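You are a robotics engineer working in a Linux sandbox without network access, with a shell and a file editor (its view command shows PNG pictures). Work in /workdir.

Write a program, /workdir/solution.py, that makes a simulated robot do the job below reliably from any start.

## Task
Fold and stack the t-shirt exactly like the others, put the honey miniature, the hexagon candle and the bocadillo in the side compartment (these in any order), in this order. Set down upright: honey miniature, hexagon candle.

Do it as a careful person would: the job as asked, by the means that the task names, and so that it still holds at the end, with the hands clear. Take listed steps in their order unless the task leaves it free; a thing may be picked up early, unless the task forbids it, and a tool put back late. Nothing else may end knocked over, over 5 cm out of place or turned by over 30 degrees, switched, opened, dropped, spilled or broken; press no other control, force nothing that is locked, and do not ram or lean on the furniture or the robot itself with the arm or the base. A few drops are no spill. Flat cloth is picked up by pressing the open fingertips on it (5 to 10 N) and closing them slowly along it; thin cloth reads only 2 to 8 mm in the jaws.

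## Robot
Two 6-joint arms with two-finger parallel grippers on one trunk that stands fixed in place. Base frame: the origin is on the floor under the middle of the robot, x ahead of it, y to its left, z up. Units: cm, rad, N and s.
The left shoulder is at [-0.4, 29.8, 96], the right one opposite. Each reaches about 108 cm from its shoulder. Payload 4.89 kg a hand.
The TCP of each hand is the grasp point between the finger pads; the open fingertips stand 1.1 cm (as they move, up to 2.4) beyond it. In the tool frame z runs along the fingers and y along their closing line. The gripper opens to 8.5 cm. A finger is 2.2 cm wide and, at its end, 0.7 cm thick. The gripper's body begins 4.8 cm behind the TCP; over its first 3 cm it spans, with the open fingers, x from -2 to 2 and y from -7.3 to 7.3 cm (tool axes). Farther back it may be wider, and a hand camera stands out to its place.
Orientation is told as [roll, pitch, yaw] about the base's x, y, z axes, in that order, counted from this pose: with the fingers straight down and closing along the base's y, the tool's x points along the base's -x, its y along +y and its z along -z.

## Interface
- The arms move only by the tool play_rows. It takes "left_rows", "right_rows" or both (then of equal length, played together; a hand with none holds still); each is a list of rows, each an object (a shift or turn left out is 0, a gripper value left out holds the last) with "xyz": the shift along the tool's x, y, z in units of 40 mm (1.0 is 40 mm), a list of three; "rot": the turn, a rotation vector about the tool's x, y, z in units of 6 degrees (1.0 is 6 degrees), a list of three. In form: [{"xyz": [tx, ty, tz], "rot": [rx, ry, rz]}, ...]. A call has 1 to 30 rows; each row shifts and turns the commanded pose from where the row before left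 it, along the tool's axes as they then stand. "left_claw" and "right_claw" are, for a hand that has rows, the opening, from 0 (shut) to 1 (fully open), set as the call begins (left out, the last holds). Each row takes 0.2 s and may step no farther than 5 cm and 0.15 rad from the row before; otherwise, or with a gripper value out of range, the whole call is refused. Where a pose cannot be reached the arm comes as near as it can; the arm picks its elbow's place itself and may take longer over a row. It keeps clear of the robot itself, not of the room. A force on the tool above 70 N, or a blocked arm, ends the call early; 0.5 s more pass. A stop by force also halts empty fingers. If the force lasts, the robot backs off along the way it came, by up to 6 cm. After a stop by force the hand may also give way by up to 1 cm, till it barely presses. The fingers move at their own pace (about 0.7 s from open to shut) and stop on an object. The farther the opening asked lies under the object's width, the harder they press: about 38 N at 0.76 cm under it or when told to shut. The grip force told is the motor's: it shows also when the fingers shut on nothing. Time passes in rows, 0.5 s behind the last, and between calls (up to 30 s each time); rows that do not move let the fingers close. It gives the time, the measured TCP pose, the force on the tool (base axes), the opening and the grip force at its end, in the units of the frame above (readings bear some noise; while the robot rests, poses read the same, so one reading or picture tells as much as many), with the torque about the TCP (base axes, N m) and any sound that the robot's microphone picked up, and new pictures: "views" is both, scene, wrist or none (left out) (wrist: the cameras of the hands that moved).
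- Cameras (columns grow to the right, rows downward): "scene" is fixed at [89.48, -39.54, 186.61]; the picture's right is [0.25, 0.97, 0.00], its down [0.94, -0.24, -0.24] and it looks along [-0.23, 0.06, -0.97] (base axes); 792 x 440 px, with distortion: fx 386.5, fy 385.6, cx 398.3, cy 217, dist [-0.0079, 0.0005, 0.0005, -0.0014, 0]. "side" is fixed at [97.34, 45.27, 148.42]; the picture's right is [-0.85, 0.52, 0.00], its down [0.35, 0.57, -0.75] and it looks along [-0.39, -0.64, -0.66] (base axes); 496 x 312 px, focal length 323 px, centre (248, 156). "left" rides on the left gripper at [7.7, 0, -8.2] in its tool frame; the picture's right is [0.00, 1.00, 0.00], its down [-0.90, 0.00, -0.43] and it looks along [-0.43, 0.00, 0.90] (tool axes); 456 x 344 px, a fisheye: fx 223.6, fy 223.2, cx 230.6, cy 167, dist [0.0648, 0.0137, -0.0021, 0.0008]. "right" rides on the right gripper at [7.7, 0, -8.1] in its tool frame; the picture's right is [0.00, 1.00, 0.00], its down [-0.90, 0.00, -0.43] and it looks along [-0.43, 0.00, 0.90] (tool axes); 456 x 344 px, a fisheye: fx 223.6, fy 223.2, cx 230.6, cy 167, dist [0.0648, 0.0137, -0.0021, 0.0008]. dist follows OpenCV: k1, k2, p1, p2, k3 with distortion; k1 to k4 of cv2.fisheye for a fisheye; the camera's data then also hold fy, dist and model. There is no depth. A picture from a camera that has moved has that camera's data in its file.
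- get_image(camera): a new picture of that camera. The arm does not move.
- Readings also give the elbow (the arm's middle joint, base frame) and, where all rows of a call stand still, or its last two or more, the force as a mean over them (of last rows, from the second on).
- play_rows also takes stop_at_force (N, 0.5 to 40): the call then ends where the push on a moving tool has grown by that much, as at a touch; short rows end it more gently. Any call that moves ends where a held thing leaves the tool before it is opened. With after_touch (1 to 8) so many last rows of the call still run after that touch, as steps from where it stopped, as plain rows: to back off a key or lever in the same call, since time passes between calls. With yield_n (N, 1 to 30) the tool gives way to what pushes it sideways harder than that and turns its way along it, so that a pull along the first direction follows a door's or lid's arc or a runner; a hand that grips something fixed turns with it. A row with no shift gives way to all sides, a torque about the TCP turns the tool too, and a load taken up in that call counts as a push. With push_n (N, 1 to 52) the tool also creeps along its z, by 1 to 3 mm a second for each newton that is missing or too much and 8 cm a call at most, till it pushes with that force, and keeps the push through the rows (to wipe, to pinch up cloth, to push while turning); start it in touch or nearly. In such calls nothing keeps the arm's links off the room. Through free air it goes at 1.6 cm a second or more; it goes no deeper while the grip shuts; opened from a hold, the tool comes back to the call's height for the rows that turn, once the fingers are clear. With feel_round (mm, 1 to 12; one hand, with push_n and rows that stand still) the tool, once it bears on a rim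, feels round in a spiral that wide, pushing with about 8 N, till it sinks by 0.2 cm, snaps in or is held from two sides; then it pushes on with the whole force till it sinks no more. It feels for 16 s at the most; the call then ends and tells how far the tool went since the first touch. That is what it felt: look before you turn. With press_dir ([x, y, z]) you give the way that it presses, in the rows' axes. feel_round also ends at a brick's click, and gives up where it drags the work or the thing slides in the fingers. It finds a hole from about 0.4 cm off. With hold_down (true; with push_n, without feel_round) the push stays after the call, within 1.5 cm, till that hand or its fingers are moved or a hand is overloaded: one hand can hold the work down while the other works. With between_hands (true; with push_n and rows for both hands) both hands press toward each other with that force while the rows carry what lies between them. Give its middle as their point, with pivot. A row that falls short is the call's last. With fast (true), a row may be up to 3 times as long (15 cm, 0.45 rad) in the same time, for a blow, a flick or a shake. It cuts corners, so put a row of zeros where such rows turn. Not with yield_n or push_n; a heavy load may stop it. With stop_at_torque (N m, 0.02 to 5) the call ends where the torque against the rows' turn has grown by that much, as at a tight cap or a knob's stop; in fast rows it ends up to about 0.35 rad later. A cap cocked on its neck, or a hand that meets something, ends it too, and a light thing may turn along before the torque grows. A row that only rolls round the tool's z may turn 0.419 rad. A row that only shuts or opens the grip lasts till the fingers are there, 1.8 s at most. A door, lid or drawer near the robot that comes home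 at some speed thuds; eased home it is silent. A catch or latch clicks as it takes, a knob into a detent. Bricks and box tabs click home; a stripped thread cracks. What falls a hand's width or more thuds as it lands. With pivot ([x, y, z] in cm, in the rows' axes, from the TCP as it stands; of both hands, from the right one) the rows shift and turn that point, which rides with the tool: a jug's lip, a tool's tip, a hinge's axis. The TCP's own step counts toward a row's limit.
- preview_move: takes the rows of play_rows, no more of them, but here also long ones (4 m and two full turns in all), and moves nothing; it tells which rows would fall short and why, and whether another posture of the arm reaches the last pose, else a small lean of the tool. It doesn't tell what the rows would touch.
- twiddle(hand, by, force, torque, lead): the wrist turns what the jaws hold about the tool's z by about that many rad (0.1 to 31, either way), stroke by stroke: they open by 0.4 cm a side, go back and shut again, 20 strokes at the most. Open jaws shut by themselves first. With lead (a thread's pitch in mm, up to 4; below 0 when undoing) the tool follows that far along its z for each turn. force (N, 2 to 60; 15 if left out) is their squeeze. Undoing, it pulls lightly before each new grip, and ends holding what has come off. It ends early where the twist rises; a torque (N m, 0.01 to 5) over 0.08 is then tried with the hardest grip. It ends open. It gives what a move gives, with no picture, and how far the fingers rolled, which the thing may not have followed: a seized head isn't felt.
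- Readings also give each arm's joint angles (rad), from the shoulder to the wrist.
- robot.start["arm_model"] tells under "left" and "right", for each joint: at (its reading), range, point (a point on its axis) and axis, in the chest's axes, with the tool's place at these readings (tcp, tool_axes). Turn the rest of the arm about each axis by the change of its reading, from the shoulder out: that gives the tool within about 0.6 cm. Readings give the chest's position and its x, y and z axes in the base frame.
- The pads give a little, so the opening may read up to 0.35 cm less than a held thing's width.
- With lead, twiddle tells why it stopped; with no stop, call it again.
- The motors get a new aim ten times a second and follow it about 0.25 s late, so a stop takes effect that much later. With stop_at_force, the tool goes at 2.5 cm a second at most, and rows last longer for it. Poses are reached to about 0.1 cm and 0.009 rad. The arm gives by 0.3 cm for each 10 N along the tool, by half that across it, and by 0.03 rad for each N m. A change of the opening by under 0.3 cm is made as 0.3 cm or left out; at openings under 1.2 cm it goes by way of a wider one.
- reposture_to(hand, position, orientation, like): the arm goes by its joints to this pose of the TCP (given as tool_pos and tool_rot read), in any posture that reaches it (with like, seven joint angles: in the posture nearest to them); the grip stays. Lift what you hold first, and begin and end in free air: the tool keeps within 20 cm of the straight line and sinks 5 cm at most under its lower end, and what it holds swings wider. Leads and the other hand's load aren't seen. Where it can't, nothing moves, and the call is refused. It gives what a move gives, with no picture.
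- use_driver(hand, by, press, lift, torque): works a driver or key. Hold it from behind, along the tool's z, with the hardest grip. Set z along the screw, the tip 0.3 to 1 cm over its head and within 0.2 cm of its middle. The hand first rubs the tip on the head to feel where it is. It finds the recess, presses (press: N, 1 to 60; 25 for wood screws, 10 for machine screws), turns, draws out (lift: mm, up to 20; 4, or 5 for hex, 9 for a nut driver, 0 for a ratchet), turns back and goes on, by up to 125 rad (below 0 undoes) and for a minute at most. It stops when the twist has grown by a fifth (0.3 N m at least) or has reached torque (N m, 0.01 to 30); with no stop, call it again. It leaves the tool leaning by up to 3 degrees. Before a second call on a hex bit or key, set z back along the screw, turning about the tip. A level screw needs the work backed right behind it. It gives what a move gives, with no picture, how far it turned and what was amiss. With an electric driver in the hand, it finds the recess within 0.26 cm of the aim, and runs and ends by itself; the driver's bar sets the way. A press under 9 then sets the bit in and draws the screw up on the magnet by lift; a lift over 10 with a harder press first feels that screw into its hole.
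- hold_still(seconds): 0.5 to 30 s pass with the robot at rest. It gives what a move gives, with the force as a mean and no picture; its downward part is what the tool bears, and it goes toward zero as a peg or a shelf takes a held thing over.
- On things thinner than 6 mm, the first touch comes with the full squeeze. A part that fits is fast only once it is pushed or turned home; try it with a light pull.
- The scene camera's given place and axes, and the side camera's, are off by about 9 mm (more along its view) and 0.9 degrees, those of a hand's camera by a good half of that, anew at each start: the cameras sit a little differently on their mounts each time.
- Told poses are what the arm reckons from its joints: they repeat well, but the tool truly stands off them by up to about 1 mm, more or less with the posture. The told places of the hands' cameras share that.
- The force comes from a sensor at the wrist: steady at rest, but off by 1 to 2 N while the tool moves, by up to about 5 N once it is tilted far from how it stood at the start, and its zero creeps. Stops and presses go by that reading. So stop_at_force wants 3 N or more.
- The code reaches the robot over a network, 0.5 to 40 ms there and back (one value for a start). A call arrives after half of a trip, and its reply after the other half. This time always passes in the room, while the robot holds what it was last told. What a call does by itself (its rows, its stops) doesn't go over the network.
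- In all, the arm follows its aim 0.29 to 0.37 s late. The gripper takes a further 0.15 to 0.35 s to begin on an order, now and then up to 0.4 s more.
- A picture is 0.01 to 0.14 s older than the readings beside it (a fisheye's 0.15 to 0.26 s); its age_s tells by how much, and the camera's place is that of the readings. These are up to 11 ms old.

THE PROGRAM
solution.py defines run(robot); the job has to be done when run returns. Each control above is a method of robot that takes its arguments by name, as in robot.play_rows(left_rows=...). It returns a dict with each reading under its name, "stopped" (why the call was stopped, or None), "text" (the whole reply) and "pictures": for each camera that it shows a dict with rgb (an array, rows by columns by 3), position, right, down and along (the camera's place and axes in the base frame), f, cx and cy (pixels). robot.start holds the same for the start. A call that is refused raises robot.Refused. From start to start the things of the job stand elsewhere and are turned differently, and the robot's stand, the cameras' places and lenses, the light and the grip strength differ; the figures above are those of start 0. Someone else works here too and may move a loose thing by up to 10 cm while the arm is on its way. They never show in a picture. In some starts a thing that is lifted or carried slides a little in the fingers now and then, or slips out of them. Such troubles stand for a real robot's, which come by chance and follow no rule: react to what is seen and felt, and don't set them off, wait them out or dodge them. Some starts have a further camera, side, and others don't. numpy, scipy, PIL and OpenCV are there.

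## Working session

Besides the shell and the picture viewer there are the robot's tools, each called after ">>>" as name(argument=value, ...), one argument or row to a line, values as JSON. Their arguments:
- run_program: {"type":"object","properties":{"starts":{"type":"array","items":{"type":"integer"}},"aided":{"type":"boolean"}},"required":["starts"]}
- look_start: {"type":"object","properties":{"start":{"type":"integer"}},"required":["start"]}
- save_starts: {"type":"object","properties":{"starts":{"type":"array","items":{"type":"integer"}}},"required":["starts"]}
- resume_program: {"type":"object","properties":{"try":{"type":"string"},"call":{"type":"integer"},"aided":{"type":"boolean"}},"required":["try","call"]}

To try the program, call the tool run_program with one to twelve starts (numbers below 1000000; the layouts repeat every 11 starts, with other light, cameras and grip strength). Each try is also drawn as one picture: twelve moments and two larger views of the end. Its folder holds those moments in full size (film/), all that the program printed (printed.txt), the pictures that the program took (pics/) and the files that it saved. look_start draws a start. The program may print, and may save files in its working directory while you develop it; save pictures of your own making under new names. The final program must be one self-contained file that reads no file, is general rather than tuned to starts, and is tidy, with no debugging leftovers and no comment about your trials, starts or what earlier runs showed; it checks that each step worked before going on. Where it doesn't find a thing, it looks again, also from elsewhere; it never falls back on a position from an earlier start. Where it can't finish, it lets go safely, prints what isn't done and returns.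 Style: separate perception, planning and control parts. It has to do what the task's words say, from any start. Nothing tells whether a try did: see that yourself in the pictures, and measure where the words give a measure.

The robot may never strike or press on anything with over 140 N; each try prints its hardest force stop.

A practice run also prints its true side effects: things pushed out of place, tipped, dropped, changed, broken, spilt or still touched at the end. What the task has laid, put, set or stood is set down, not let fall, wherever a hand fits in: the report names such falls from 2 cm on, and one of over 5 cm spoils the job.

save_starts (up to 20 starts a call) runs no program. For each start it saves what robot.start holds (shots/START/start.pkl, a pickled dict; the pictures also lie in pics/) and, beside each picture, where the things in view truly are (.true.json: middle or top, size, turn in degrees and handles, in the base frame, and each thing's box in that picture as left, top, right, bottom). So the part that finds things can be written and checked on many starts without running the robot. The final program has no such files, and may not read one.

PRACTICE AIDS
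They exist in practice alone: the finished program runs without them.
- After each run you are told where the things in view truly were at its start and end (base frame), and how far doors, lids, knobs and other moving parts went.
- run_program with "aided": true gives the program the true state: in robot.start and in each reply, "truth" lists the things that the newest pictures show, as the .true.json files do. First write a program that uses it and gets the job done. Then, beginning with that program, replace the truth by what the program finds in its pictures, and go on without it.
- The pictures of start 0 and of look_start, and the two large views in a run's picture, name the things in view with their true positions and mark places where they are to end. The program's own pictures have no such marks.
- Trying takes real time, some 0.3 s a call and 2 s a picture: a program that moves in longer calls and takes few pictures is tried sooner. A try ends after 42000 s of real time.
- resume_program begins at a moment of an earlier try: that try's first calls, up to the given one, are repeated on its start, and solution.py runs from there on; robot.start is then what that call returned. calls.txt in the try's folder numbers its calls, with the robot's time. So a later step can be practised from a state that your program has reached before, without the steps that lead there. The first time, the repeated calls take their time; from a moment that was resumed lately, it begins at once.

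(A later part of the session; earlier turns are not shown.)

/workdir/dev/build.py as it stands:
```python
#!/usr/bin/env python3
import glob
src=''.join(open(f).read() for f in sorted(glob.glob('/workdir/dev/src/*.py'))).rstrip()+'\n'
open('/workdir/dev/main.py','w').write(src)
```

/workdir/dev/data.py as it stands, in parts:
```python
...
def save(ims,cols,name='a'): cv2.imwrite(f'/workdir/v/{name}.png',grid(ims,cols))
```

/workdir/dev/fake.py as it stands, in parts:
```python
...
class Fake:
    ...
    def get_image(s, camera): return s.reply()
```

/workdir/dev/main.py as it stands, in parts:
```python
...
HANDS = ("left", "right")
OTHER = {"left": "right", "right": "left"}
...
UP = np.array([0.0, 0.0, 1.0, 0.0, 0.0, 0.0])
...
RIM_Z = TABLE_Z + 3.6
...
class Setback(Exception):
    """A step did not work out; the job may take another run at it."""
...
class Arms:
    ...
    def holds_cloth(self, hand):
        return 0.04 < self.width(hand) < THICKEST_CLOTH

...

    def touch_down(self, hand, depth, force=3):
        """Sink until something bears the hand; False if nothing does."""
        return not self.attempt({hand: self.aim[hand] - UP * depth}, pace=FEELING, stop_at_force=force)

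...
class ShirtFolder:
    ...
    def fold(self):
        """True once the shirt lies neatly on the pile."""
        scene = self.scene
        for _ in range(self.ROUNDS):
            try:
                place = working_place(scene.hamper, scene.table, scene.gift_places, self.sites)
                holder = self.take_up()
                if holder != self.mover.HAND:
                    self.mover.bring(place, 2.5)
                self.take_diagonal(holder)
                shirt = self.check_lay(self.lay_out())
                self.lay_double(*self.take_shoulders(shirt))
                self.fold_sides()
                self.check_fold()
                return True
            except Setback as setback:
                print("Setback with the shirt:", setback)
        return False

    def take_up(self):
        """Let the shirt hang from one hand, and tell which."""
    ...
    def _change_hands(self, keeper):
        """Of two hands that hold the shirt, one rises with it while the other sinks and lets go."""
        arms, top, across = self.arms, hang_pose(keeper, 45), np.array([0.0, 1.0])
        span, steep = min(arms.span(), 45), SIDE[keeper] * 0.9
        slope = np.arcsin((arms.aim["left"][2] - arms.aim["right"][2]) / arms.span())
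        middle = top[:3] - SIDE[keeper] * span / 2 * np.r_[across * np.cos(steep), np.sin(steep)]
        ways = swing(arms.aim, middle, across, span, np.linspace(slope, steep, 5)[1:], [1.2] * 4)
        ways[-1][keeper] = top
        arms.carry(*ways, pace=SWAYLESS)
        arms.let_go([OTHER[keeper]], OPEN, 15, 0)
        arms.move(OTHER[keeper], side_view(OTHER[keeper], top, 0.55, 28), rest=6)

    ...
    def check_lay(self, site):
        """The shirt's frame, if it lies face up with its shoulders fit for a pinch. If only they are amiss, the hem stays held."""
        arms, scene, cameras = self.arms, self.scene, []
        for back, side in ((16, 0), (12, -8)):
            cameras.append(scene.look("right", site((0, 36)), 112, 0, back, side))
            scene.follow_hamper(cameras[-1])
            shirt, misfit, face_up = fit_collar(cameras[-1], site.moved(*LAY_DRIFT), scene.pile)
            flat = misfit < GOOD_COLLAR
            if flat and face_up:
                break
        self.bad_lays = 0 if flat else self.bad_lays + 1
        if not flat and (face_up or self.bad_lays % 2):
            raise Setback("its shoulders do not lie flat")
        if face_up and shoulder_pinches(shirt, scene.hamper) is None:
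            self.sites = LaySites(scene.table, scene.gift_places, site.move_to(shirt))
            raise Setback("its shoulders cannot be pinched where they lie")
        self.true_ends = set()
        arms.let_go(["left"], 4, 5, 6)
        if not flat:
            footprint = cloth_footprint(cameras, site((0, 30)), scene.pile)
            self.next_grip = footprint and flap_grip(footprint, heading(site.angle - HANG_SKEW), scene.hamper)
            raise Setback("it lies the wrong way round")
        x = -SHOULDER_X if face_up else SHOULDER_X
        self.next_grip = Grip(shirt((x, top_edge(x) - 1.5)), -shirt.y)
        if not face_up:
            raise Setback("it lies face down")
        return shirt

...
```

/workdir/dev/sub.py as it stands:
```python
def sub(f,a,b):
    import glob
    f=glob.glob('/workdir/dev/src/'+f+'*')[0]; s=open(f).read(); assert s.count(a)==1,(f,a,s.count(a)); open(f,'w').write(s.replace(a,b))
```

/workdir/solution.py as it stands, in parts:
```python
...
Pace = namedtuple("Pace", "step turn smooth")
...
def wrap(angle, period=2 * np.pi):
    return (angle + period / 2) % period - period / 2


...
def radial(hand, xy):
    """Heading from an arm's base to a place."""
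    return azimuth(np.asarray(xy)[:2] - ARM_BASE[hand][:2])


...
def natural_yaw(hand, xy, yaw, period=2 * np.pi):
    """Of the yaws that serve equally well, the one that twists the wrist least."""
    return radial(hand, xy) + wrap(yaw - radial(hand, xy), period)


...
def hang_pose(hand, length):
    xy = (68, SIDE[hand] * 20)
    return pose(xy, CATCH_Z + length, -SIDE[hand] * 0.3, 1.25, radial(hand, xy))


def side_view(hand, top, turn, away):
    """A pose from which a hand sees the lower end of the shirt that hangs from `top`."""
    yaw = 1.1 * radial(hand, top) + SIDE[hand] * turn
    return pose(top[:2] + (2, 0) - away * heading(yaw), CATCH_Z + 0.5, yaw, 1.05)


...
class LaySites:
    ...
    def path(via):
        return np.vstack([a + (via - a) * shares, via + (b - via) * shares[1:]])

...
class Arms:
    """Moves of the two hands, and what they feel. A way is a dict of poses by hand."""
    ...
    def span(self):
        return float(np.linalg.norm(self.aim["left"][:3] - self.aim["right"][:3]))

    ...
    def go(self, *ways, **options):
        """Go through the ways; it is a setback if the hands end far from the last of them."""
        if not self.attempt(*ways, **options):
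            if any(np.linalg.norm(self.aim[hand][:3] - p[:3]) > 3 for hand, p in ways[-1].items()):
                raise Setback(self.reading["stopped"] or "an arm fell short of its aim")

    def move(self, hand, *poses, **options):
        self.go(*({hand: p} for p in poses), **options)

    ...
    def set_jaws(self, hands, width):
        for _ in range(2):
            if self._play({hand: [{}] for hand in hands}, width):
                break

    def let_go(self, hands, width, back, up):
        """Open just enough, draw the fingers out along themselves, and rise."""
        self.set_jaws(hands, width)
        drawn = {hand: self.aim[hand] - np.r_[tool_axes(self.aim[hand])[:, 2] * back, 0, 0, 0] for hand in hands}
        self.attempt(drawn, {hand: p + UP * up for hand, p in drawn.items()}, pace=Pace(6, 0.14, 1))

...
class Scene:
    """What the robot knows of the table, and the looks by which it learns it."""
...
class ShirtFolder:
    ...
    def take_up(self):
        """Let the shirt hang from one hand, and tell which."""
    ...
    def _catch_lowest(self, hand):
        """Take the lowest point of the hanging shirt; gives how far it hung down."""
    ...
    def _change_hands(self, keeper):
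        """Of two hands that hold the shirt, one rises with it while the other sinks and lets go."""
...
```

View /workdir/runs/027_start5504/film.png

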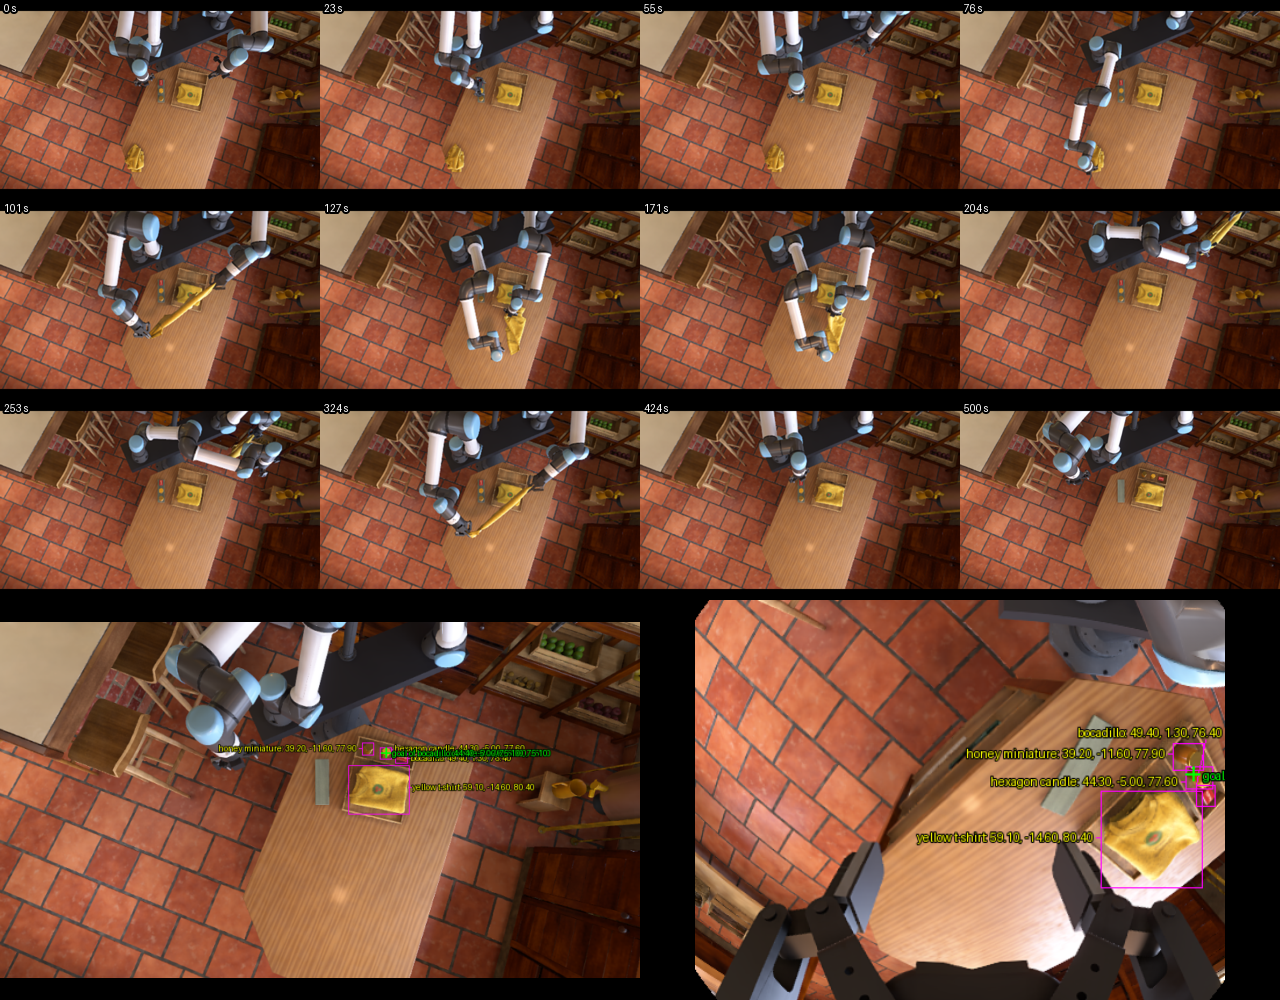

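```bash
cd /workdir; python -c "
from PIL import Image
im=Image.open('runs/027_start5504/film.png')
a=im.crop((430,230,580,385)).resize((600,620),Image.LANCZOS); b=im.crop((750,230,900,385)).resize((600,620),Image.LANCZOS)
o=Image.new('RGB',(1200,620)); o.paste(a,(0,0)); o.paste(b,(600,0)); o.save('v/a.png')"; cat dev/src/20_geometry.py | sed -n 1,124p
```

```text
# ======================================================================================
# Geometry
# ======================================================================================

def unit(v):
    v = np.asarray(v, float)
    return v / max(np.linalg.norm(v), 1e-9)


def heading(angle):
    return np.array([np.cos(angle), np.sin(angle)])


def azimuth(v):
    return float(np.arctan2(v[1], v[0]))


def wrap(angle, period=2 * np.pi):
    return (angle + period / 2) % period - period / 2


def distance(a, b):
    """Distance in plan."""
    return float(np.hypot(a[0] - b[0], a[1] - b[1]))


def shift(xy, z=0.0):
    """A pure shift, to be added to a pose."""
    return np.array([xy[0], xy[1], z, 0.0, 0.0, 0.0])


def rectangle(half_x, half_y):
    return np.array([(-half_x, -half_y), (half_x, -half_y), (half_x, half_y), (-half_x, half_y)])


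def along_outline(polygon, spacing):
    """Points along a closed polygon, and the outward normal at each (for a counter-clockwise one)."""
    points, normals = [], []
    for a, b in zip(polygon, np.roll(polygon, -1, 0)):
        count = max(1, int(round(np.linalg.norm(b - a) / spacing)))
        points += [a + (b - a) * (i + 0.5) / count for i in range(count)]
        normals += [unit([b[1] - a[1], a[0] - b[0]])] * count
    return np.array(points), np.array(normals)


def outside(polygon, points):
    """Signed distance of points from a convex polygon, positive outside."""
    points = np.asarray(points, float)
    edges = np.roll(polygon, -1, 0) - polygon
    lengths = np.linalg.norm(edges, axis=1)
    tangents = edges / lengths[:, None]
    normals = np.c_[tangents[:, 1], -tangents[:, 0]]
    normals *= np.sign(((polygon - polygon.mean(0)) * normals).sum(1))[:, None]
    across = points @ normals.T - (polygon * normals).sum(1)
    along = points @ tangents.T - (polygon * tangents).sum(1)
    gap = np.hypot(across, along - np.clip(along, 0, lengths)).min(-1)
    return np.where(across.max(-1) > 0, gap, -gap)


def convex_hull(points, tolerance=0.0):
    hull = cv2.convexHull(np.asarray(points, np.float32))
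    return cv2.approxPolyDP(hull, max(tolerance, 1e-3), True)[:, 0].astype(float)


class Frame:
    """A place and heading in plan. For a shirt lying face up, y runs from hem to collar."""

    def __init__(self, origin, angle):
        self.origin = np.array(origin[:2], float)
        self.angle = float(angle)
        self.x, self.y = heading(angle - np.pi / 2), heading(angle)

    def __call__(self, points):
        return self.origin + np.asarray(points, float) @ np.array([self.x, self.y])

    def local(self, points):
        return (np.asarray(points, float)[..., :2] - self.origin) @ np.array([self.x, self.y]).T

    def moved(self, x=0.0, y=0.0, turn=0.0):
        return Frame(self((x, y)), self.angle + turn)

    def move_to(self, other):
        """The shift and turn, as `moved` takes them, that lead to another frame."""
        return (*self.local(other.origin), wrap(other.angle - self.angle))


BASE_FRAME = Frame((0, 0), np.pi / 2)
HAMPER_BOX = rectangle(*np.array(HAMPER_SIZE) / 2)
PILE_BOX = rectangle(*PILE_HALF)


def pose(xy, z, yaw, lean=0.0, toward=None):
    return np.r_[xy[0], xy[1], z, yaw, lean * heading(yaw if toward is None else toward)]


def tool_axes(p):
    lean, yaw = (cv2.Rodrigues(np.array(v, float))[0] for v in ([p[5], -p[4], 0], [0, 0, p[3]]))
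    return lean @ yaw @ FINGERS_DOWN


def tcp_of(p):
    axes = tool_axes(p)
    return p[:3] - axes[:, 2] * TIP, axes


def pose_of(position, roll_pitch_yaw, near_yaw):
    axes = Rotation.from_euler("xyz", roll_pitch_yaw).as_matrix() @ FINGERS_DOWN
    z = axes[:, 2]
    lean = unit(z[:2]) * np.arccos(np.clip(-z[2], -1, 1))
    upright = Rotation.from_rotvec([-lean[1], lean[0], 0]).as_matrix() @ axes @ FINGERS_DOWN
    return np.r_[position + z * TIP, near_yaw + wrap(azimuth(upright[:, 0]) - near_yaw), lean]


def finger_retreat(width):
    """How far the fingertips draw back as they open to this width."""
    return 1.35 * (width / OPEN) ** 2.4


def top_edge(x):
    """Height of a flat shirt's upper outline (collar, shoulder, sleeve) over its hem."""
    return np.interp(np.abs(x), [0, 2.5, 5.1, 7, 10, 15, 20, 24.5],
                     [43.2, 43.25, NECK_Y, 42.6, 41.3, 39.1, 35.4, 31.5])
```

View /workdir/v/a.png

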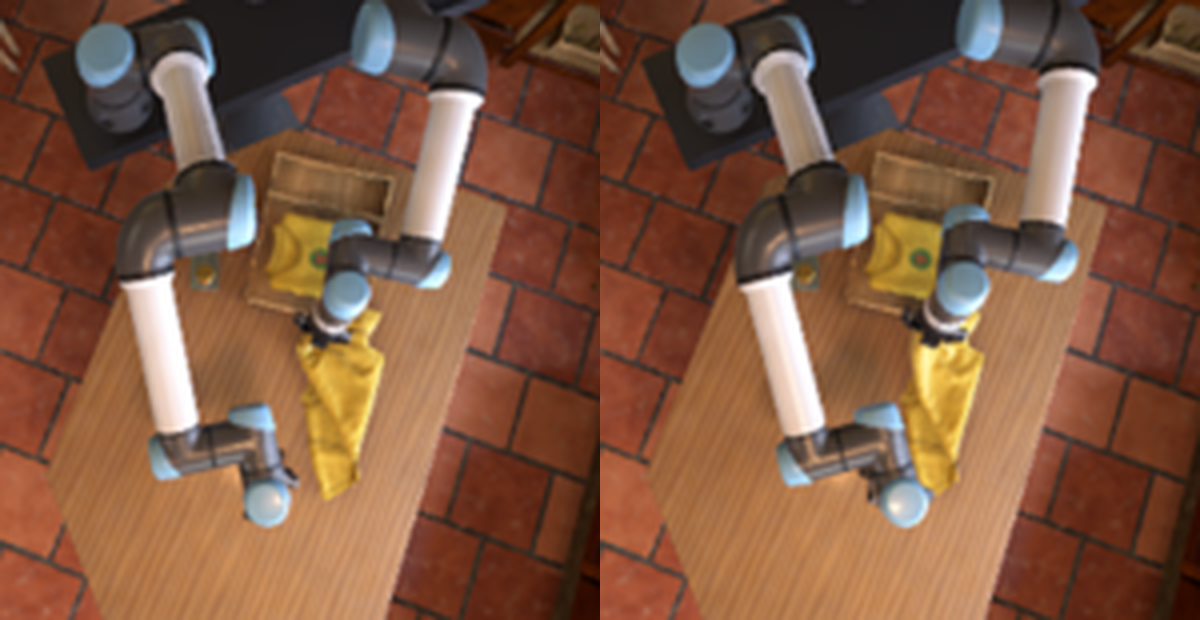

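```bash
cd /workdir; cat > dev/snag.py <<'EOF'
import sys, numpy as np
sys.path.insert(0, '/workdir/dev')
from PIL import Image
def run(robot):
    import main as M
    arms = M.Arms(robot)
    n = [0]
    def snap(tag):
        for c in ('left', 'right', 'scene'):
            Image.fromarray(robot.get_image(camera=c)['pictures'][c]['rgb']).save(f'{n[0]}_{tag}_{c}.png')
        n[0] += 1
        r = arms.reading
        print(tag, r['clock'], np.round(arms.aim['left'], 2), r['left_width'], r['left_force'], r['left_grip_force'])
    L = arms.aim['left'].copy()
    arms.aim['right'][3] = M.radial('right', arms.aim['right']) + M.wrap(arms.aim['right'][3] - M.radial('right', arms.aim['right']))
    snap('held')
    arms.set_jaws(['left'], 4)
    snap('opened')
    arms.let_go(['left'], 4, 5, 6)
    snap('drawn')
    arms.go({'left': arms.aim['left'] + M.UP * 10}, rest=2)
    snap('risen')
    arms.set_jaws(['left'], 8.5)
    snap('wide')
EOF
cp dev/snag.py solution.py
```

```text
(no output)
```

>>> resume_program(
  try="027_start5504",
  call=76,
  aided=true,
)

```text
start 5504: the program ran to its end; ended at 120 s after 20 calls; force stops 0; side effects: farm tee is still touched; picture: runs/028_start5504/film.png
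truly, at the start (base frame, cm): yellow t-shirt middle [90.0, -82.6, 77.7], its own corners (two of the hem, then the upper outer ends) [[92.7, -80.4, 74.7], [89.2, -81.1, 74.6], [80.2, -78.8, 74.6], [97.3, -89.6, 75.0]], the middle of its top edge [87.6, -86.8, 74.7], 19% lying open; honey miniature middle [51.3, -40.7, 78.1], turned 156.0 degrees; side compartment top [44.4, -5.0, 75.1], turned 142.0 degrees; hexagon candle middle [44.6, -37.7, 77.8], turned 156.0 degrees; bocadillo middle [37.4, -34.5, 76.6], turned 156.0 degrees; gift board middle [44.2, -37.5, 74.9], turned 156.0 degrees; folded yellow t-shirt middle [58.4, -15.7, 78.2], turned 143.0 degrees; gift hamper middle [54.5, -12.8, 76.3], turned 142.0 degrees; folded yellow t-shirt middle [58.5, -16.5, 76.1], turned 142.0 degrees
truly, at the end (base frame, cm): yellow t-shirt middle [91.2, -9.9, 84.5], its own corners (two of the hem, then the upper outer ends) [[86.6, -2.7, 77.4], [89.9, -1.9, 101.2], [90.3, -1.6, 81.1], [104.6, -27.8, 75.1]], the middle of its top edge [81.8, -15.6, 74.7], 32% lying open; honey miniature middle [51.3, -40.7, 78.1], turned 156.0 degrees; side compartment top [44.4, -5.0, 75.1], turned 142.0 degrees; hexagon candle middle [44.6, -37.7, 77.8], turned 156.0 degrees; bocadillo middle [37.4, -34.5, 76.6], turned 156.0 degrees; folded yellow t-shirt middle [58.4, -15.7, 78.2], turned 143.0 degrees; folded yellow t-shirt middle [58.5, -16.5, 76.1], turned 142.0 degrees
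held 110.3 [94.12 -6.2  79.69 -1.    0.3  -0.46] 0.22 [-0.1, -0.2, 0.4] 23.9
opened 112.8 [94.12 -6.2  79.69 -1.    0.3  -0.46] 4.03 [-0.3, -0.3, 0.5] 0.1
drawn 115.1 [92.69 -3.99 89.94 -1.    0.3  -0.46] 4.03 [-0.5, 0.5, -0.7] 0.1
risen 117.2 [92.69 -3.99 99.94 -1.    0.3  -0.46] 4.03 [0.2, 0.0, -0.5] 0.2
wide 119.3 [92.69 -3.99 99.94 -1.    0.3  -0.46] 8.47 [0.0, -0.2, -0.4] 0.0
```

```bash
cd /workdir; cp dev/main.py solution.py; ls runs/028_start5504; python -c "
from PIL import Image
import glob
fs=sorted(glob.glob('runs/028_start5504/*_left.png'))
o=Image.new('RGB',(456*3,344*2))
for i,f in enumerate(fs): o.paste(Image.open(f),(456*(i%3),344*(i//3)))
o.paste(Image.open('runs/028_start5504/4_wide_right.png'),(912,344))
o.save('v/a.png')"
```

```text
0_held_left.png
0_held_right.png
0_held_scene.png
1_opened_left.png
1_opened_right.png
1_opened_scene.png
2_drawn_left.png
2_drawn_right.png
2_drawn_scene.png
3_risen_left.png
3_risen_right.png
3_risen_scene.png
4_wide_left.png
4_wide_right.png
4_wide_scene.png
calls.txt
film
film.png
pics
printed.txt
solution.py
```

View /workdir/v/a.png

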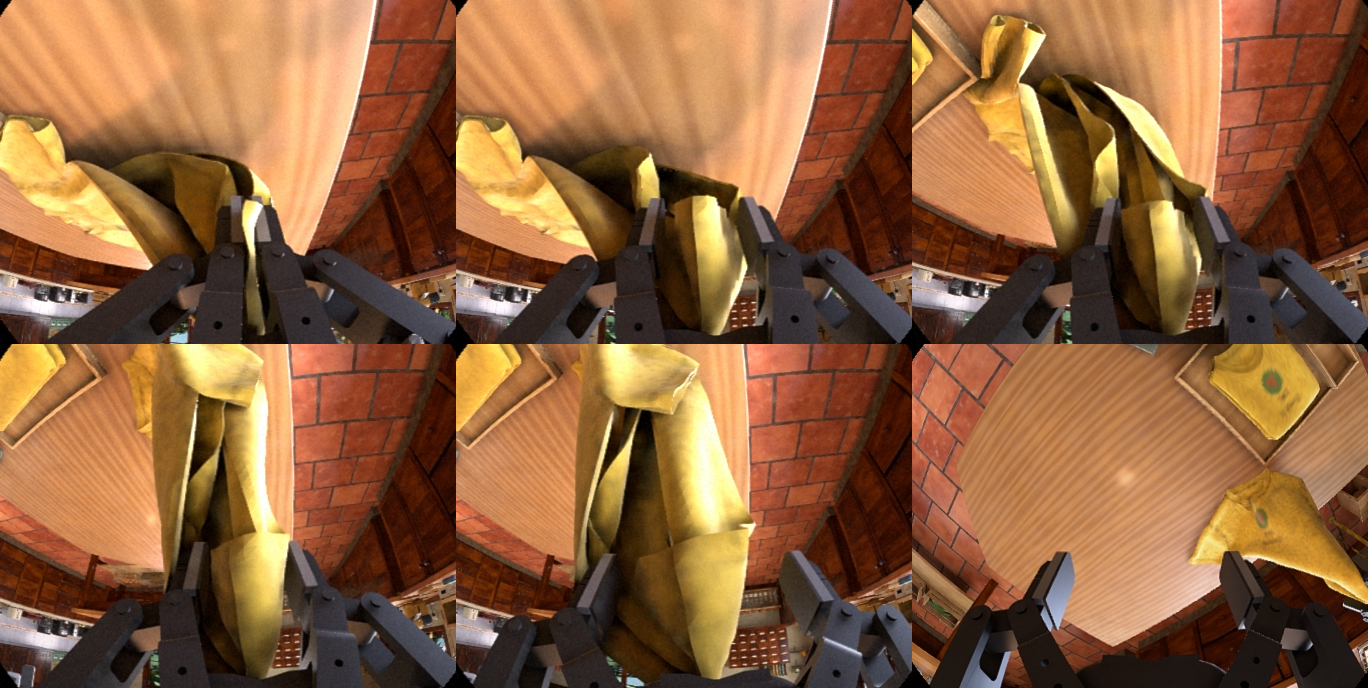

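```bash
cd /workdir; cat > dev/snag.py <<'EOF'
import sys, numpy as np
sys.path.insert(0, '/workdir/dev')
from PIL import Image
def run(robot):
    import main as M
    arms = M.Arms(robot)
    n = [0]
    def snap(tag):
        for c in ('left',):
            Image.fromarray(robot.get_image(camera=c)['pictures'][c]['rgb']).save(f'{n[0]}_{tag}_{c}.png')
        n[0] += 1
        r = arms.reading
        print(tag, r['clock'], np.round(arms.aim['left'], 2), r['left_width'], r['left_force'])
    arms.let_go(['left'], 4, 5, 6)
    snap('drawn')
    arms.set_jaws(['left'], 0)
    snap('shut')
    p = arms.aim['left']
    arms.set_jaws(['left'], 8.5)
    q = np.r_[p[:4], -p[4:] * 0.9]
    arms.go({'left': q}, rest=2)
    snap('tipped')
    arms.go({'left': q + M.UP * 3}, {'left': q - M.UP * 5}, {'left': q + M.UP * 5}, pace=M.Pace(14, .4, 1), rest=2)
    snap('shaken')
    arms.set_jaws(['left'], 0)
    snap('shut')
EOF
cp dev/snag.py solution.py
```

```text
(no output)
```

>>> resume_program(
  try="027_start5504",
  call=76,
  aided=true,
)

```text
start 5504: the program ran to its end; ended at 123 s after 12 calls; force stops 0; side effects: farm tee is still touched; picture: runs/029_start5504/film.png
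truly, at the start (base frame, cm): yellow t-shirt middle [90.0, -82.6, 77.7], its own corners (two of the hem, then the upper outer ends) [[92.7, -80.4, 74.7], [89.2, -81.1, 74.6], [80.2, -78.8, 74.6], [97.3, -89.6, 75.0]], the middle of its top edge [87.6, -86.8, 74.7], 19% lying open; honey miniature middle [51.3, -40.7, 78.1], turned 156.0 degrees; side compartment top [44.4, -5.0, 75.1], turned 142.0 degrees; hexagon candle middle [44.6, -37.7, 77.8], turned 156.0 degrees; bocadillo middle [37.4, -34.5, 76.6], turned 156.0 degrees; gift board middle [44.2, -37.5, 74.9], turned 156.0 degrees; folded yellow t-shirt middle [58.4, -15.7, 78.2], turned 143.0 degrees; gift hamper middle [54.5, -12.8, 76.3], turned 142.0 degrees; folded yellow t-shirt middle [58.5, -16.5, 76.1], turned 142.0 degrees
truly, at the end (base frame, cm): yellow t-shirt middle [92.6, -15.2, 80.7], its own corners (two of the hem, then the upper outer ends) [[86.6, -6.9, 74.7], [89.8, -2.2, 97.0], [83.5, -4.9, 74.6], [106.7, -36.4, 75.1]], the middle of its top edge [82.5, -26.7, 74.7], 46% lying open; honey miniature middle [51.3, -40.7, 78.1], turned 156.0 degrees; side compartment top [44.4, -5.0, 75.1], turned 142.0 degrees; hexagon candle middle [44.6, -37.7, 77.8], turned 156.0 degrees; bocadillo middle [37.4, -34.5, 76.6], turned 156.0 degrees; folded yellow t-shirt middle [58.4, -15.7, 78.2], turned 143.0 degrees; folded yellow t-shirt middle [58.5, -16.5, 76.1], turned 142.0 degrees; gift hamper middle [54.5, -12.8, 76.3], turned 142.0 degrees
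drawn 113.4 [92.69 -3.99 89.94 -1.    0.3  -0.46] 4.03 [-0.4, 0.1, -0.1]
shut 116.0 [92.69 -3.99 89.94 -1.    0.3  -0.46] 0.52 [-0.9, -0.2, 0.2]
tipped 119.9 [ 9.269e+01 -3.990e+00  8.994e+01 -1.000e+00  4.000e-01  6.000e-02] 8.51 [-0.7, 0.2, -0.5]
shaken 121.5 [ 9.269e+01 -3.990e+00  9.494e+01 -1.000e+00  4.400e-01  4.000e-02] 8.51 [-0.8, 0.1, -0.5]
shut 123.3 [ 9.269e+01 -3.990e+00  9.494e+01 -1.000e+00  4.400e-01  4.000e-02] 0.41 [-0.8, 0.0, 0.0]
```

```bash
cd /workdir; cp dev/main.py solution.py; cat > dev/lefts.py <<'EOF'
import sys, glob
from PIL import Image
fs=sorted(glob.glob(f'/workdir/runs/{sys.argv[1]}/[0-9]*_*.png'))
o=Image.new('RGB',(400*3,302*((len(fs)+2)//3)))
for i,f in enumerate(fs): o.paste(Image.open(f).resize((400,302)),(400*(i%3),302*(i//3)))
o.save('/workdir/v/a.png')
EOF
python dev/lefts.py 029_start5504
```

```text
(no output)
```

View /workdir/v/a.png

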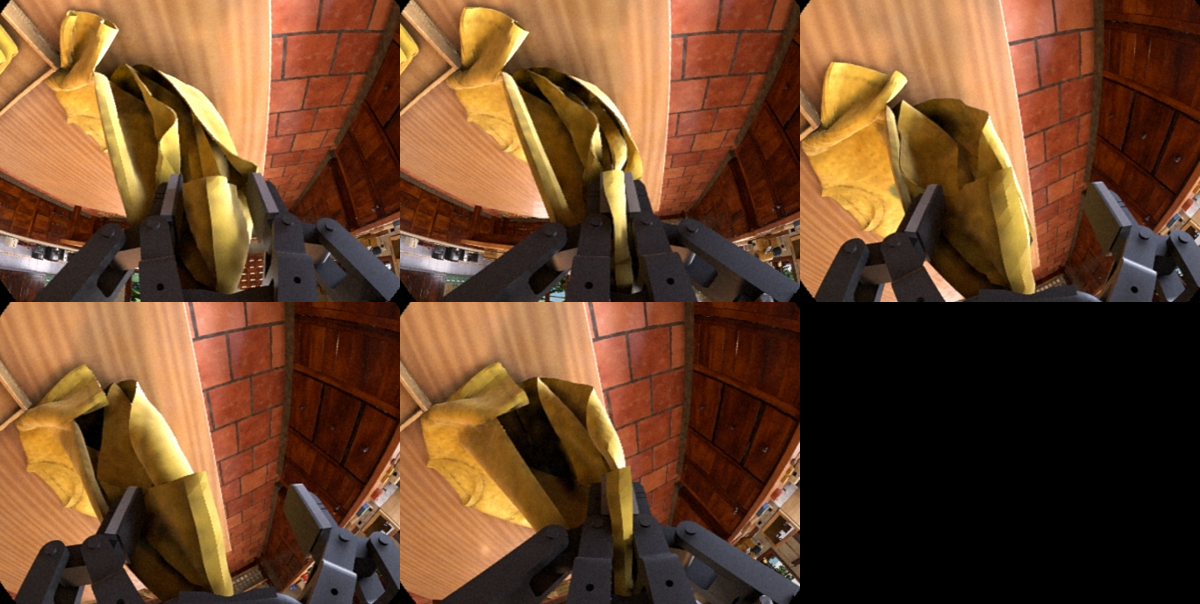

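```bash
cd /workdir; cat > dev/snag.py <<'EOF'
import sys, numpy as np
sys.path.insert(0, '/workdir/dev')
from PIL import Image
np.set_printoptions(precision=1, suppress=True)
def run(robot):
    import main as M
    arms = M.Arms(robot)
    for h in M.HANDS: arms.aim[h][3] = M.natural_yaw(h, arms.aim[h], arms.aim[h][3])
    n = [0]
    def say(tag):
        r = arms.reading
        print(tag, r['clock'], 'span', round(arms.span(), 1), r['left_width'], r['right_width'], r['left_force'], r['right_force'])
    def snap(tag, c='left'):
        Image.fromarray(robot.get_image(camera=c)['pictures'][c]['rgb']).save(f'{n[0]}_{tag}_{c}.png'); n[0] += 1; say(tag)
    arms.let_go(['left'], 4, 5, 6)
    arms.set_jaws(['left'], 0)
    f = object.__new__(M.ShirtFolder); f.arms = arms; f.scene = M.Scene(robot, arms); f.keeper = 'left'; f.true_ends = set(); f.untouched = False; f.next_grip = None
    print(f.take_up()); snap('up', 'right')
    print('length', f._catch_lowest('right'))
    f._change_hands('right'); snap('changed')
    top = M.hang_pose('right', 45)
    for away, down in ((32, 2), (34, 5), (36, 8), (38, 11)):
        arms.move('left', M.side_view('left', top, 0.2, away) - M.UP * down, rest=2); snap(f'pull{away}')
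EOF
cp dev/snag.py solution.py
```

```text
(no output)
```

>>> resume_program(
  try="027_start5504",
  call=76,
  aided=true,
)

```text
start 5504: the program ran to its end; ended at 166 s after 38 calls; force stops 0; side effects: farm tee is still touched; picture: runs/030_start5504/film.png
truly, at the start (base frame, cm): yellow t-shirt middle [90.0, -82.6, 77.7], its own corners (two of the hem, then the upper outer ends) [[92.7, -80.4, 74.7], [89.2, -81.1, 74.6], [80.2, -78.8, 74.6], [97.3, -89.6, 75.0]], the middle of its top edge [87.6, -86.8, 74.7], 19% lying open; honey miniature middle [51.3, -40.7, 78.1], turned 156.0 degrees; side compartment top [44.4, -5.0, 75.1], turned 142.0 degrees; hexagon candle middle [44.6, -37.7, 77.8], turned 156.0 degrees; bocadillo middle [37.4, -34.5, 76.6], turned 156.0 degrees; gift board middle [44.2, -37.5, 74.9], turned 156.0 degrees; folded yellow t-shirt middle [58.4, -15.7, 78.2], turned 143.0 degrees; gift hamper middle [54.5, -12.8, 76.3], turned 142.0 degrees; folded yellow t-shirt middle [58.5, -16.5, 76.1], turned 142.0 degrees
truly, at the end (base frame, cm): yellow t-shirt middle [68.5, -19.0, 128.7], its own corners (two of the hem, then the upper outer ends) [[75.8, -21.1, 121.7], [72.1, -18.8, 104.9], [64.9, -22.9, 109.1], [66.1, -20.8, 149.1]], the middle of its top edge [64.6, -13.7, 133.1], 12% lying open; honey miniature middle [51.3, -40.7, 78.1], turned 156.0 degrees; side compartment top [44.4, -5.0, 75.1], turned 142.0 degrees; hexagon candle middle [44.6, -37.7, 77.8], turned 156.0 degrees; bocadillo middle [37.4, -34.5, 76.6], turned 156.0 degrees; gift hamper middle [54.5, -12.8, 76.3], turned 142.0 degrees; folded yellow t-shirt middle [58.4, -15.7, 78.2], turned 143.0 degrees; folded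 yellow t-shirt middle [58.5, -16.5, 76.1], turned 142.0 degrees
left
up 123.0 span 54.6 0.52 8.47 [-1.6, 0.9, 0.1] [0.7, 1.5, 3.9]
length 38.599999999999994
changed 159.1 span 51.6 8.51 0.41 [2.5, -0.9, 6.2] [-4.8, 2.5, -0.7]
pull32 161.5 span 55.6 8.51 0.37 [-1.0, -0.1, 1.5] [-1.1, 1.8, 3.9]
pull34 162.9 span 59.2 8.51 0.37 [-1.2, 0.2, 1.7] [-1.2, 1.7, 4.0]
pull36 164.3 span 62.8 8.51 0.37 [-0.7, 0.1, 1.3] [-1.2, 2.0, 3.9]
pull38 165.7 span 66.4 8.51 0.37 [-1.1, -0.5, 1.6] [-0.9, 1.7, 3.8]
```

```bash
cd /workdir; cp dev/main.py solution.py; python dev/lefts.py 030_start5504
```

```text
(no output)
```

View /workdir/v/a.png

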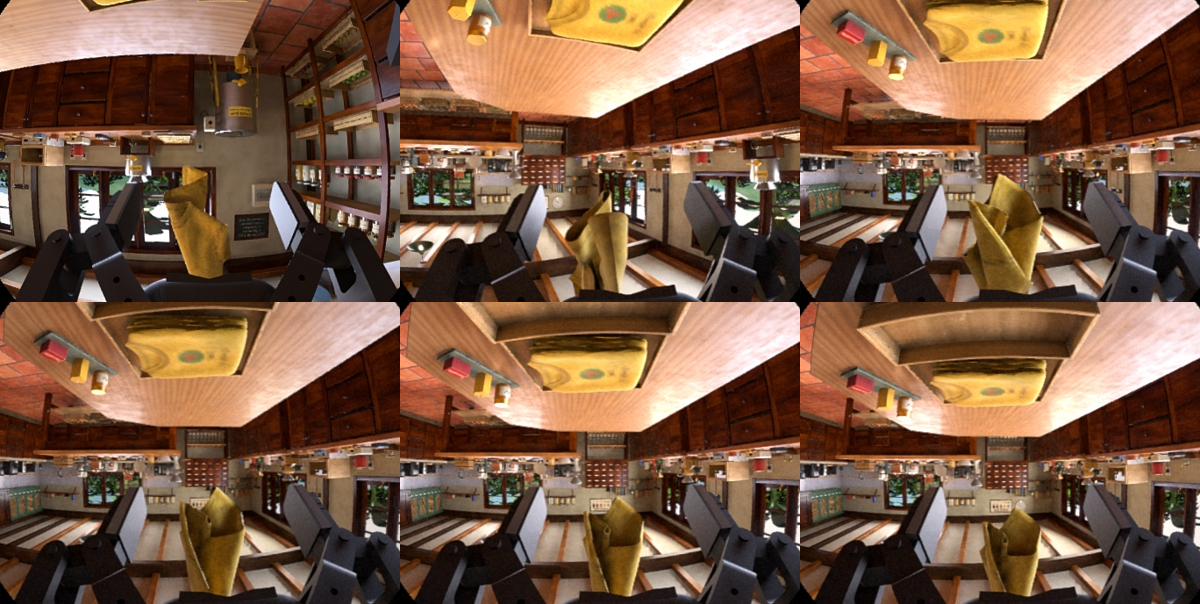

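```bash
cd /workdir; cat runs/02[2-6]*/log.txt runs/01[4-8]*/log.txt 2>/dev/null | grep -o ' w-\?0\.[01][0-9]*' | sort | uniq -c | sort -k2 | awk '{printf "%s:%s ", $2,$1} END {print ""}'; cat dev/dryall.sh; sed -n 1,200p dev/dry.py
```

```text
w0.0:39 w0.07:3 w0.09:2 w0.11:3 w0.13:10 w0.14:2 w0.15:8 w0.16:22 w0.17:20 w0.18:11 w0.19:96 
for m in ${@:-up down bad flip short untidy}; do ( python dry.py $m > /tmp/dry_$m.txt 2>&1 ) & done; wait
for m in ${@:-up down bad flip short untidy}; do echo == $m; grep -v "^Done\|Setback with the shirt: it does not lie face up\|fold is not neat\|cannot be pinched" /tmp/dry_$m.txt | sed 's/layout //; s/ clock /:/; s/ calls.*//' | tr '\n' ';' | cut -c1-1200; echo; done
"""kinematic dry run of main.py with stubbed perception"""
import sys, os, pickle, numpy as np, importlib, harness, fake, tweak
from data import S13
W=pickle.load(open('world13.pkl','rb')); os.makedirs('/tmp/dry',exist_ok=True); os.chdir('/tmp/dry')
import main as M
for s in [int(a) for a in sys.argv[2:]] or S13[:11]:
    importlib.reload(M); mode=sys.argv[1]; w=W[s]; T=M.Frame(*w['pile']); r=fake.Fake(s%11); open('log.txt','w').close(); G=[g for g in w['gifts']]
    from data import load, truth
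    t=truth(load('013',s,'heap.*'),'yellow t-shirt'); k=np.array(t['own_corners']); old=r.play_rows; st={'n':0,'gifts':[M.Spot(1,G[0]),M.Spot(1,G[1]),M.Spot(-1,G[2])],'face':mode=='down'}
    def play(**kw):
        out=old(**kw)
        for h in M.HANDS:
            c=kw.get(h+'_claw')
            if c==0: r.st[h+'_width']=.5
            if c is not None: r.st[h+'_grip_force']=20
        return r.reply()
    r.play_rows=play; r.get_image=lambda camera: dict(pictures=r.start['pictures'])
    M.spot_pile=lambda c:T.origin; M.calibrate=lambda p,n,s:(np.zeros(6),n); M.fit_pile=lambda c,l:(T,.3) if M.distance(l,T.origin)<1e-6 else (M.Frame(l,T.angle),.8); M.fit_hamper=lambda c,g,*a:(g[0],.08); M.find_table=lambda c,i:w['table']
    M.spot_gifts=lambda *a:list(st['gifts']); M.spot_loose_cloth=lambda *a:np.array(t['centre'][:2]); M.cloth_footprint=lambda c,near,pile:M.Footprint(np.array(t['centre'][:2]),k[2:,:2]) if M.distance(near,t['centre'])<.1 else M.Footprint(near,near+M.regular_polygon(18,30))
    M.sleeve_grip=lambda f:M.Grip(k[3,:2],-M.heading(M.azimuth(f.middle-k[2,:2])-.4),True)
    def hc(c,top):
        st['h']=st.get('h',0)+1; L=(38 if mode=='short' and st['h']<3 else 49 if st['h']==1 else 45); return top[:3]+np.array([(2,0,-L),(2,1,1-L),(2,5,2.-L)])
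    M.hanging_cloth=hc; M.top_heading=lambda c,g,z:g.angle
    def collar(c,site,pile):
        st['n']+=1; return site,(.6 if mode in('bad','flip') and st['n']<(5 if mode=='flip' else 3) else .2),not((st['face'] or mode=='flip') and st['n']<(5 if mode=='flip' else 3))
    M.fit_collar=collar; M.logo_point=lambda c,n,z:np.r_[n,z]; M.judge_fold=lambda *a:np.array((3. if mode=='untidy' and st['n']<2 else 1.,1.,1.,1.)); fallen=[1,1,1]*(mode=="fallen"); M.fit_gift=lambda c,sg,n,g:M.Gift(M.FALLEN if sg>0 and fallen and fallen.pop() else M.GIFT_KINDS[0 if sg>0 else 2],n,s*1.3,.8)
    p=harness.Proxy(r,M); p.save=False; harness.instrument(M,p); M.run(p); print('layout',s%11,'clock',round(r.st['clock']),'calls',p.calls); os.system(f'cp log.txt log{s%11}.txt')
```

```bash
cd /workdir/dev; python - <<'EOF'
from sub import sub
sub('70', '''    def touch_down(self, hand, depth, force=3):''', '''    def catch_clinging(self, hands):
        """Shut empty hands that are up in the air on any cloth that still clings to them; True if there is some."""
        hands = [hand for hand in hands if self.aim[hand][2] > RIM_Z + 5.5 and not self.holds_cloth(hand)]
        if hands:
            self.set_jaws(hands, 0)
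        return any(self.holds_cloth(hand) for hand in hands)

    def touch_down(self, hand, depth, force=3):''')
sub('85', '''                print("Setback with the shirt:", setback)
        return False''', '''                print("Setback with the shirt:", setback)
                if self.arms.catch_clinging(HANDS):
                    self.true_ends = set()
        return False''')
sub('85', '''        arms.let_go(["left"], 4, 5, 6)
''', '''        arms.let_go(["left"], 4, 5, 6)
        if arms.catch_clinging(["left"]):
            raise Setback("its hem clings to the hand")
''')
sub('85', '''        """Of two hands that hold the shirt, one rises with it while the other sinks and lets go."""''',
 '''        """Of two hands that hold the shirt, one rises with it; the other sinks, lets go and draws out of the cloth's reach."""''')
sub('85', '''side_view(OTHER[keeper], top, 0.55, 28), rest=6)''', '''side_view(OTHER[keeper], top, 0.2, 34) - UP * 5, rest=6)''')
s=open('dry.py').read()
s=s.replace("if c==0: r.st[h+'_width']=.5", "if c==0: r.st[h+'_width']=.5*(not any(f.f_code.co_name=='catch_clinging' for f,_ in traceback.walk_stack(None)) or (mode=='snag' and st['n']==1 and h=='left'))")
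s=s.replace("import sys, os,","import traceback, sys, os,")
open('dry.py','w').write(s)
EOF
python build.py; bash dryall.sh up down bad flip short untidy snag; awk 'length>130' main.py | wc -l
```

```text
== up
/workdir/dev/harness.py:22: UserWarning: Gimbal lock detected. Setting third angle to zero since it is not possible to uniquely determine all angles.;  try: s.last = r = s.r.play_rows(**k); s.calls += 1;/workdir/dev/dry.py:11: UserWarning: Gimbal lock detected. Setting third angle to zero since it is not possible to uniquely determine all angles.;  out=old(**kw);0:265;1:267;2:274;3:232;4:231;5:230;6:232;7:268;8:232;9:264;10:268;

== down
/workdir/dev/harness.py:22: UserWarning: Gimbal lock detected. Setting third angle to zero since it is not possible to uniquely determine all angles.;  try: s.last = r = s.r.play_rows(**k); s.calls += 1;/workdir/dev/dry.py:11: UserWarning: Gimbal lock detected. Setting third angle to zero since it is not possible to uniquely determine all angles.;  out=old(**kw);Setback with the shirt: it lies face down;0:340;Setback with the shirt: it lies face down;1:342;Setback with the shirt: it lies face down;2:348;Setback with the shirt: it lies face down;3:307;Setback with the shirt: it lies face down;4:306;Setback with the shirt: it lies face down;5:306;Setback with the shirt: it lies face down;6:307;Setback with the shirt: it lies face down;7:343;Setback with the shirt: it lies face down;8:309;Setback with the shirt: it lies face down;9:340;Setback with the shirt: it lies face down;10:343;

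== bad
/workdir/dev/harness.py:22: UserWarning: Gimbal lock detected. Setting third angle to zero since it is not possible to uniquely determine all angles.;  try: s.last = r = s.r.play_rows(**k); s.calls += 1;/workdir/dev/dry.py:11: UserWarning: Gimbal lock detected. Setting third angle to zero since it is not possible to uniquely determine all angles.;  out=old(**kw);Setback with the shirt: its shoulders do not lie flat;0:300;Setback with the shirt: its shoulders do not lie flat;1:302;Setback with the shirt: its shoulders do not lie flat;2:309;Setback with the shirt: its shoulders do not lie flat;3:268;Setback with the shirt: its shoulders do not lie flat;4:267;Setback with the shirt: its shoulders do not lie flat;5:266;Setback with the shirt: its shoulders do not lie flat;6:268;Setback with the shirt: its shoulders do not lie flat;7:304;Setback with the shirt: its shoulders do not lie flat;8:269;Setback with the shirt: its shoulders do not lie flat;9:300;Setback with the shirt: its shoulders do not lie flat;10:303;

== flip
/workdir/dev/harness.py:22: UserWarning: Gimbal lock detected. Setting third angle to zero since it is not possible to uniquely determine all angles.;  try: s.last = r = s.r.play_rows(**k); s.calls += 1;/workdir/dev/dry.py:11: UserWarning: Gimbal lock detected. Setting third angle to zero since it is not possible to uniquely determine all angles.;  out=old(**kw);Setback with the shirt: its shoulders do not lie flat;Setback with the shirt: it lies the wrong way round;0:376;Setback with the shirt: its shoulders do not lie flat;Setback with the shirt: it lies the wrong way round;1:378;Setback with the shirt: its shoulders do not lie flat;Setback with the shirt: it lies the wrong way round;2:383;Setback with the shirt: its shoulders do not lie flat;Setback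 with the shirt: it lies the wrong way round;3:343;Setback with the shirt: its shoulders do not lie flat;Setback with the shirt: it lies the wrong way round;4:343;Setback with the shirt: its shoulders do not lie flat;Setback with the shirt: it lies the wrong way round;5:343;Setback with the shirt: its shoulders do not lie flat;Setback with the shirt: it lies the wrong way round;6:344;Setback with the shirt: its shoulders do not lie fl

== short
/workdir/dev/harness.py:22: UserWarning: Gimbal lock detected. Setting third angle to zero since it is not possible to uniquely determine all angles.;  try: s.last = r = s.r.play_rows(**k); s.calls += 1;/workdir/dev/dry.py:11: UserWarning: Gimbal lock detected. Setting third angle to zero since it is not possible to uniquely determine all angles.;  out=old(**kw);0:293;1:295;2:302;3:260;4:259;5:258;6:260;7:296;8:261;9:293;10:296;

== untidy
/workdir/dev/harness.py:22: UserWarning: Gimbal lock detected. Setting third angle to zero since it is not possible to uniquely determine all angles.;  try: s.last = r = s.r.play_rows(**k); s.calls += 1;/workdir/dev/dry.py:11: UserWarning: Gimbal lock detected. Setting third angle to zero since it is not possible to uniquely determine all angles.;  out=old(**kw);0:405;1:407;2:418;3:371;4:371;5:369;6:373;7:409;8:374;9:404;10:409;

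== snag
/workdir/dev/harness.py:22: UserWarning: Gimbal lock detected. Setting third angle to zero since it is not possible to uniquely determine all angles.;  try: s.last = r = s.r.play_rows(**k); s.calls += 1;/workdir/dev/dry.py:11: UserWarning: Gimbal lock detected. Setting third angle to zero since it is not possible to uniquely determine all angles.;  out=old(**kw);Setback with the shirt: its hem clings to the hand;0:319;Setback with the shirt: its hem clings to the hand;1:321;Setback with the shirt: its hem clings to the hand;2:327;Setback with the shirt: its hem clings to the hand;3:286;Setback with the shirt: its hem clings to the hand;4:285;Setback with the shirt: its hem clings to the hand;5:284;Setback with the shirt: its hem clings to the hand;6:286;Setback with the shirt: its hem clings to the hand;7:322;Setback with the shirt: its hem clings to the hand;8:287;Setback with the shirt: its hem clings to the hand;9:319;Setback with the shirt: its hem clings to the hand;10:322;

4
```

```bash
cd /workdir/dev; python dry.py snag 2>/dev/null >/dev/null; grep -h '!!' /tmp/dry/log[0-9]*.txt | cut -c1-170 | sed 's/^#[0-9]* \[[^]]*\]//' | sort | uniq -c | sort -rn | head; awk 'length>130 {print FILENAME": "FNR": "length}' main.py; cp -r src src_031; cp main.py ../solution.py; cd ..; python -c "import solution"
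```

```text
main.py: 354: 133
main.py: 1472: 131
main.py: 1532: 132
main.py: 1581: 134
```

```bash
cd /workdir/dev; python - <<'EOF'
from sub import sub
sub('85', "the other sinks, lets go and draws out of the cloth's reach.", "the other sinks, lets go and draws well clear.")
EOF
python build.py; rm -r src_031; cp -r src src_031; cp main.py ../solution.py; cd ..; python -c "import solution"; diff <(cat dev/src_027/*.py) <(cat dev/src/*.py)
```

```text
1033a1034,1040
>     def catch_clinging(self, hands):
>         """Shut empty hands that are up in the air on any cloth that still clings to them; True if there is some."""
>         hands = [hand for hand in hands if self.aim[hand][2] > RIM_Z + 5.5 and not self.holds_cloth(hand)]
>         if hands:
>             self.set_jaws(hands, 0)
>         return any(self.holds_cloth(hand) for hand in hands)
> 
1329a1337,1338
>                 if self.arms.catch_clinging(HANDS):
>                     self.true_ends = set()
1422c1431
<         """Of two hands that hold the shirt, one rises with it while the other sinks and lets go."""
---
>         """Of two hands that hold the shirt, one rises with it; the other sinks, lets go and draws well clear."""
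1431c1440
<         arms.move(OTHER[keeper], side_view(OTHER[keeper], top, 0.55, 28), rest=6)
---
>         arms.move(OTHER[keeper], side_view(OTHER[keeper], top, 0.2, 34) - UP * 5, rest=6)
1479a1489,1490
>         if arms.catch_clinging(["left"]):
>             raise Setback("its hem clings to the hand")
```

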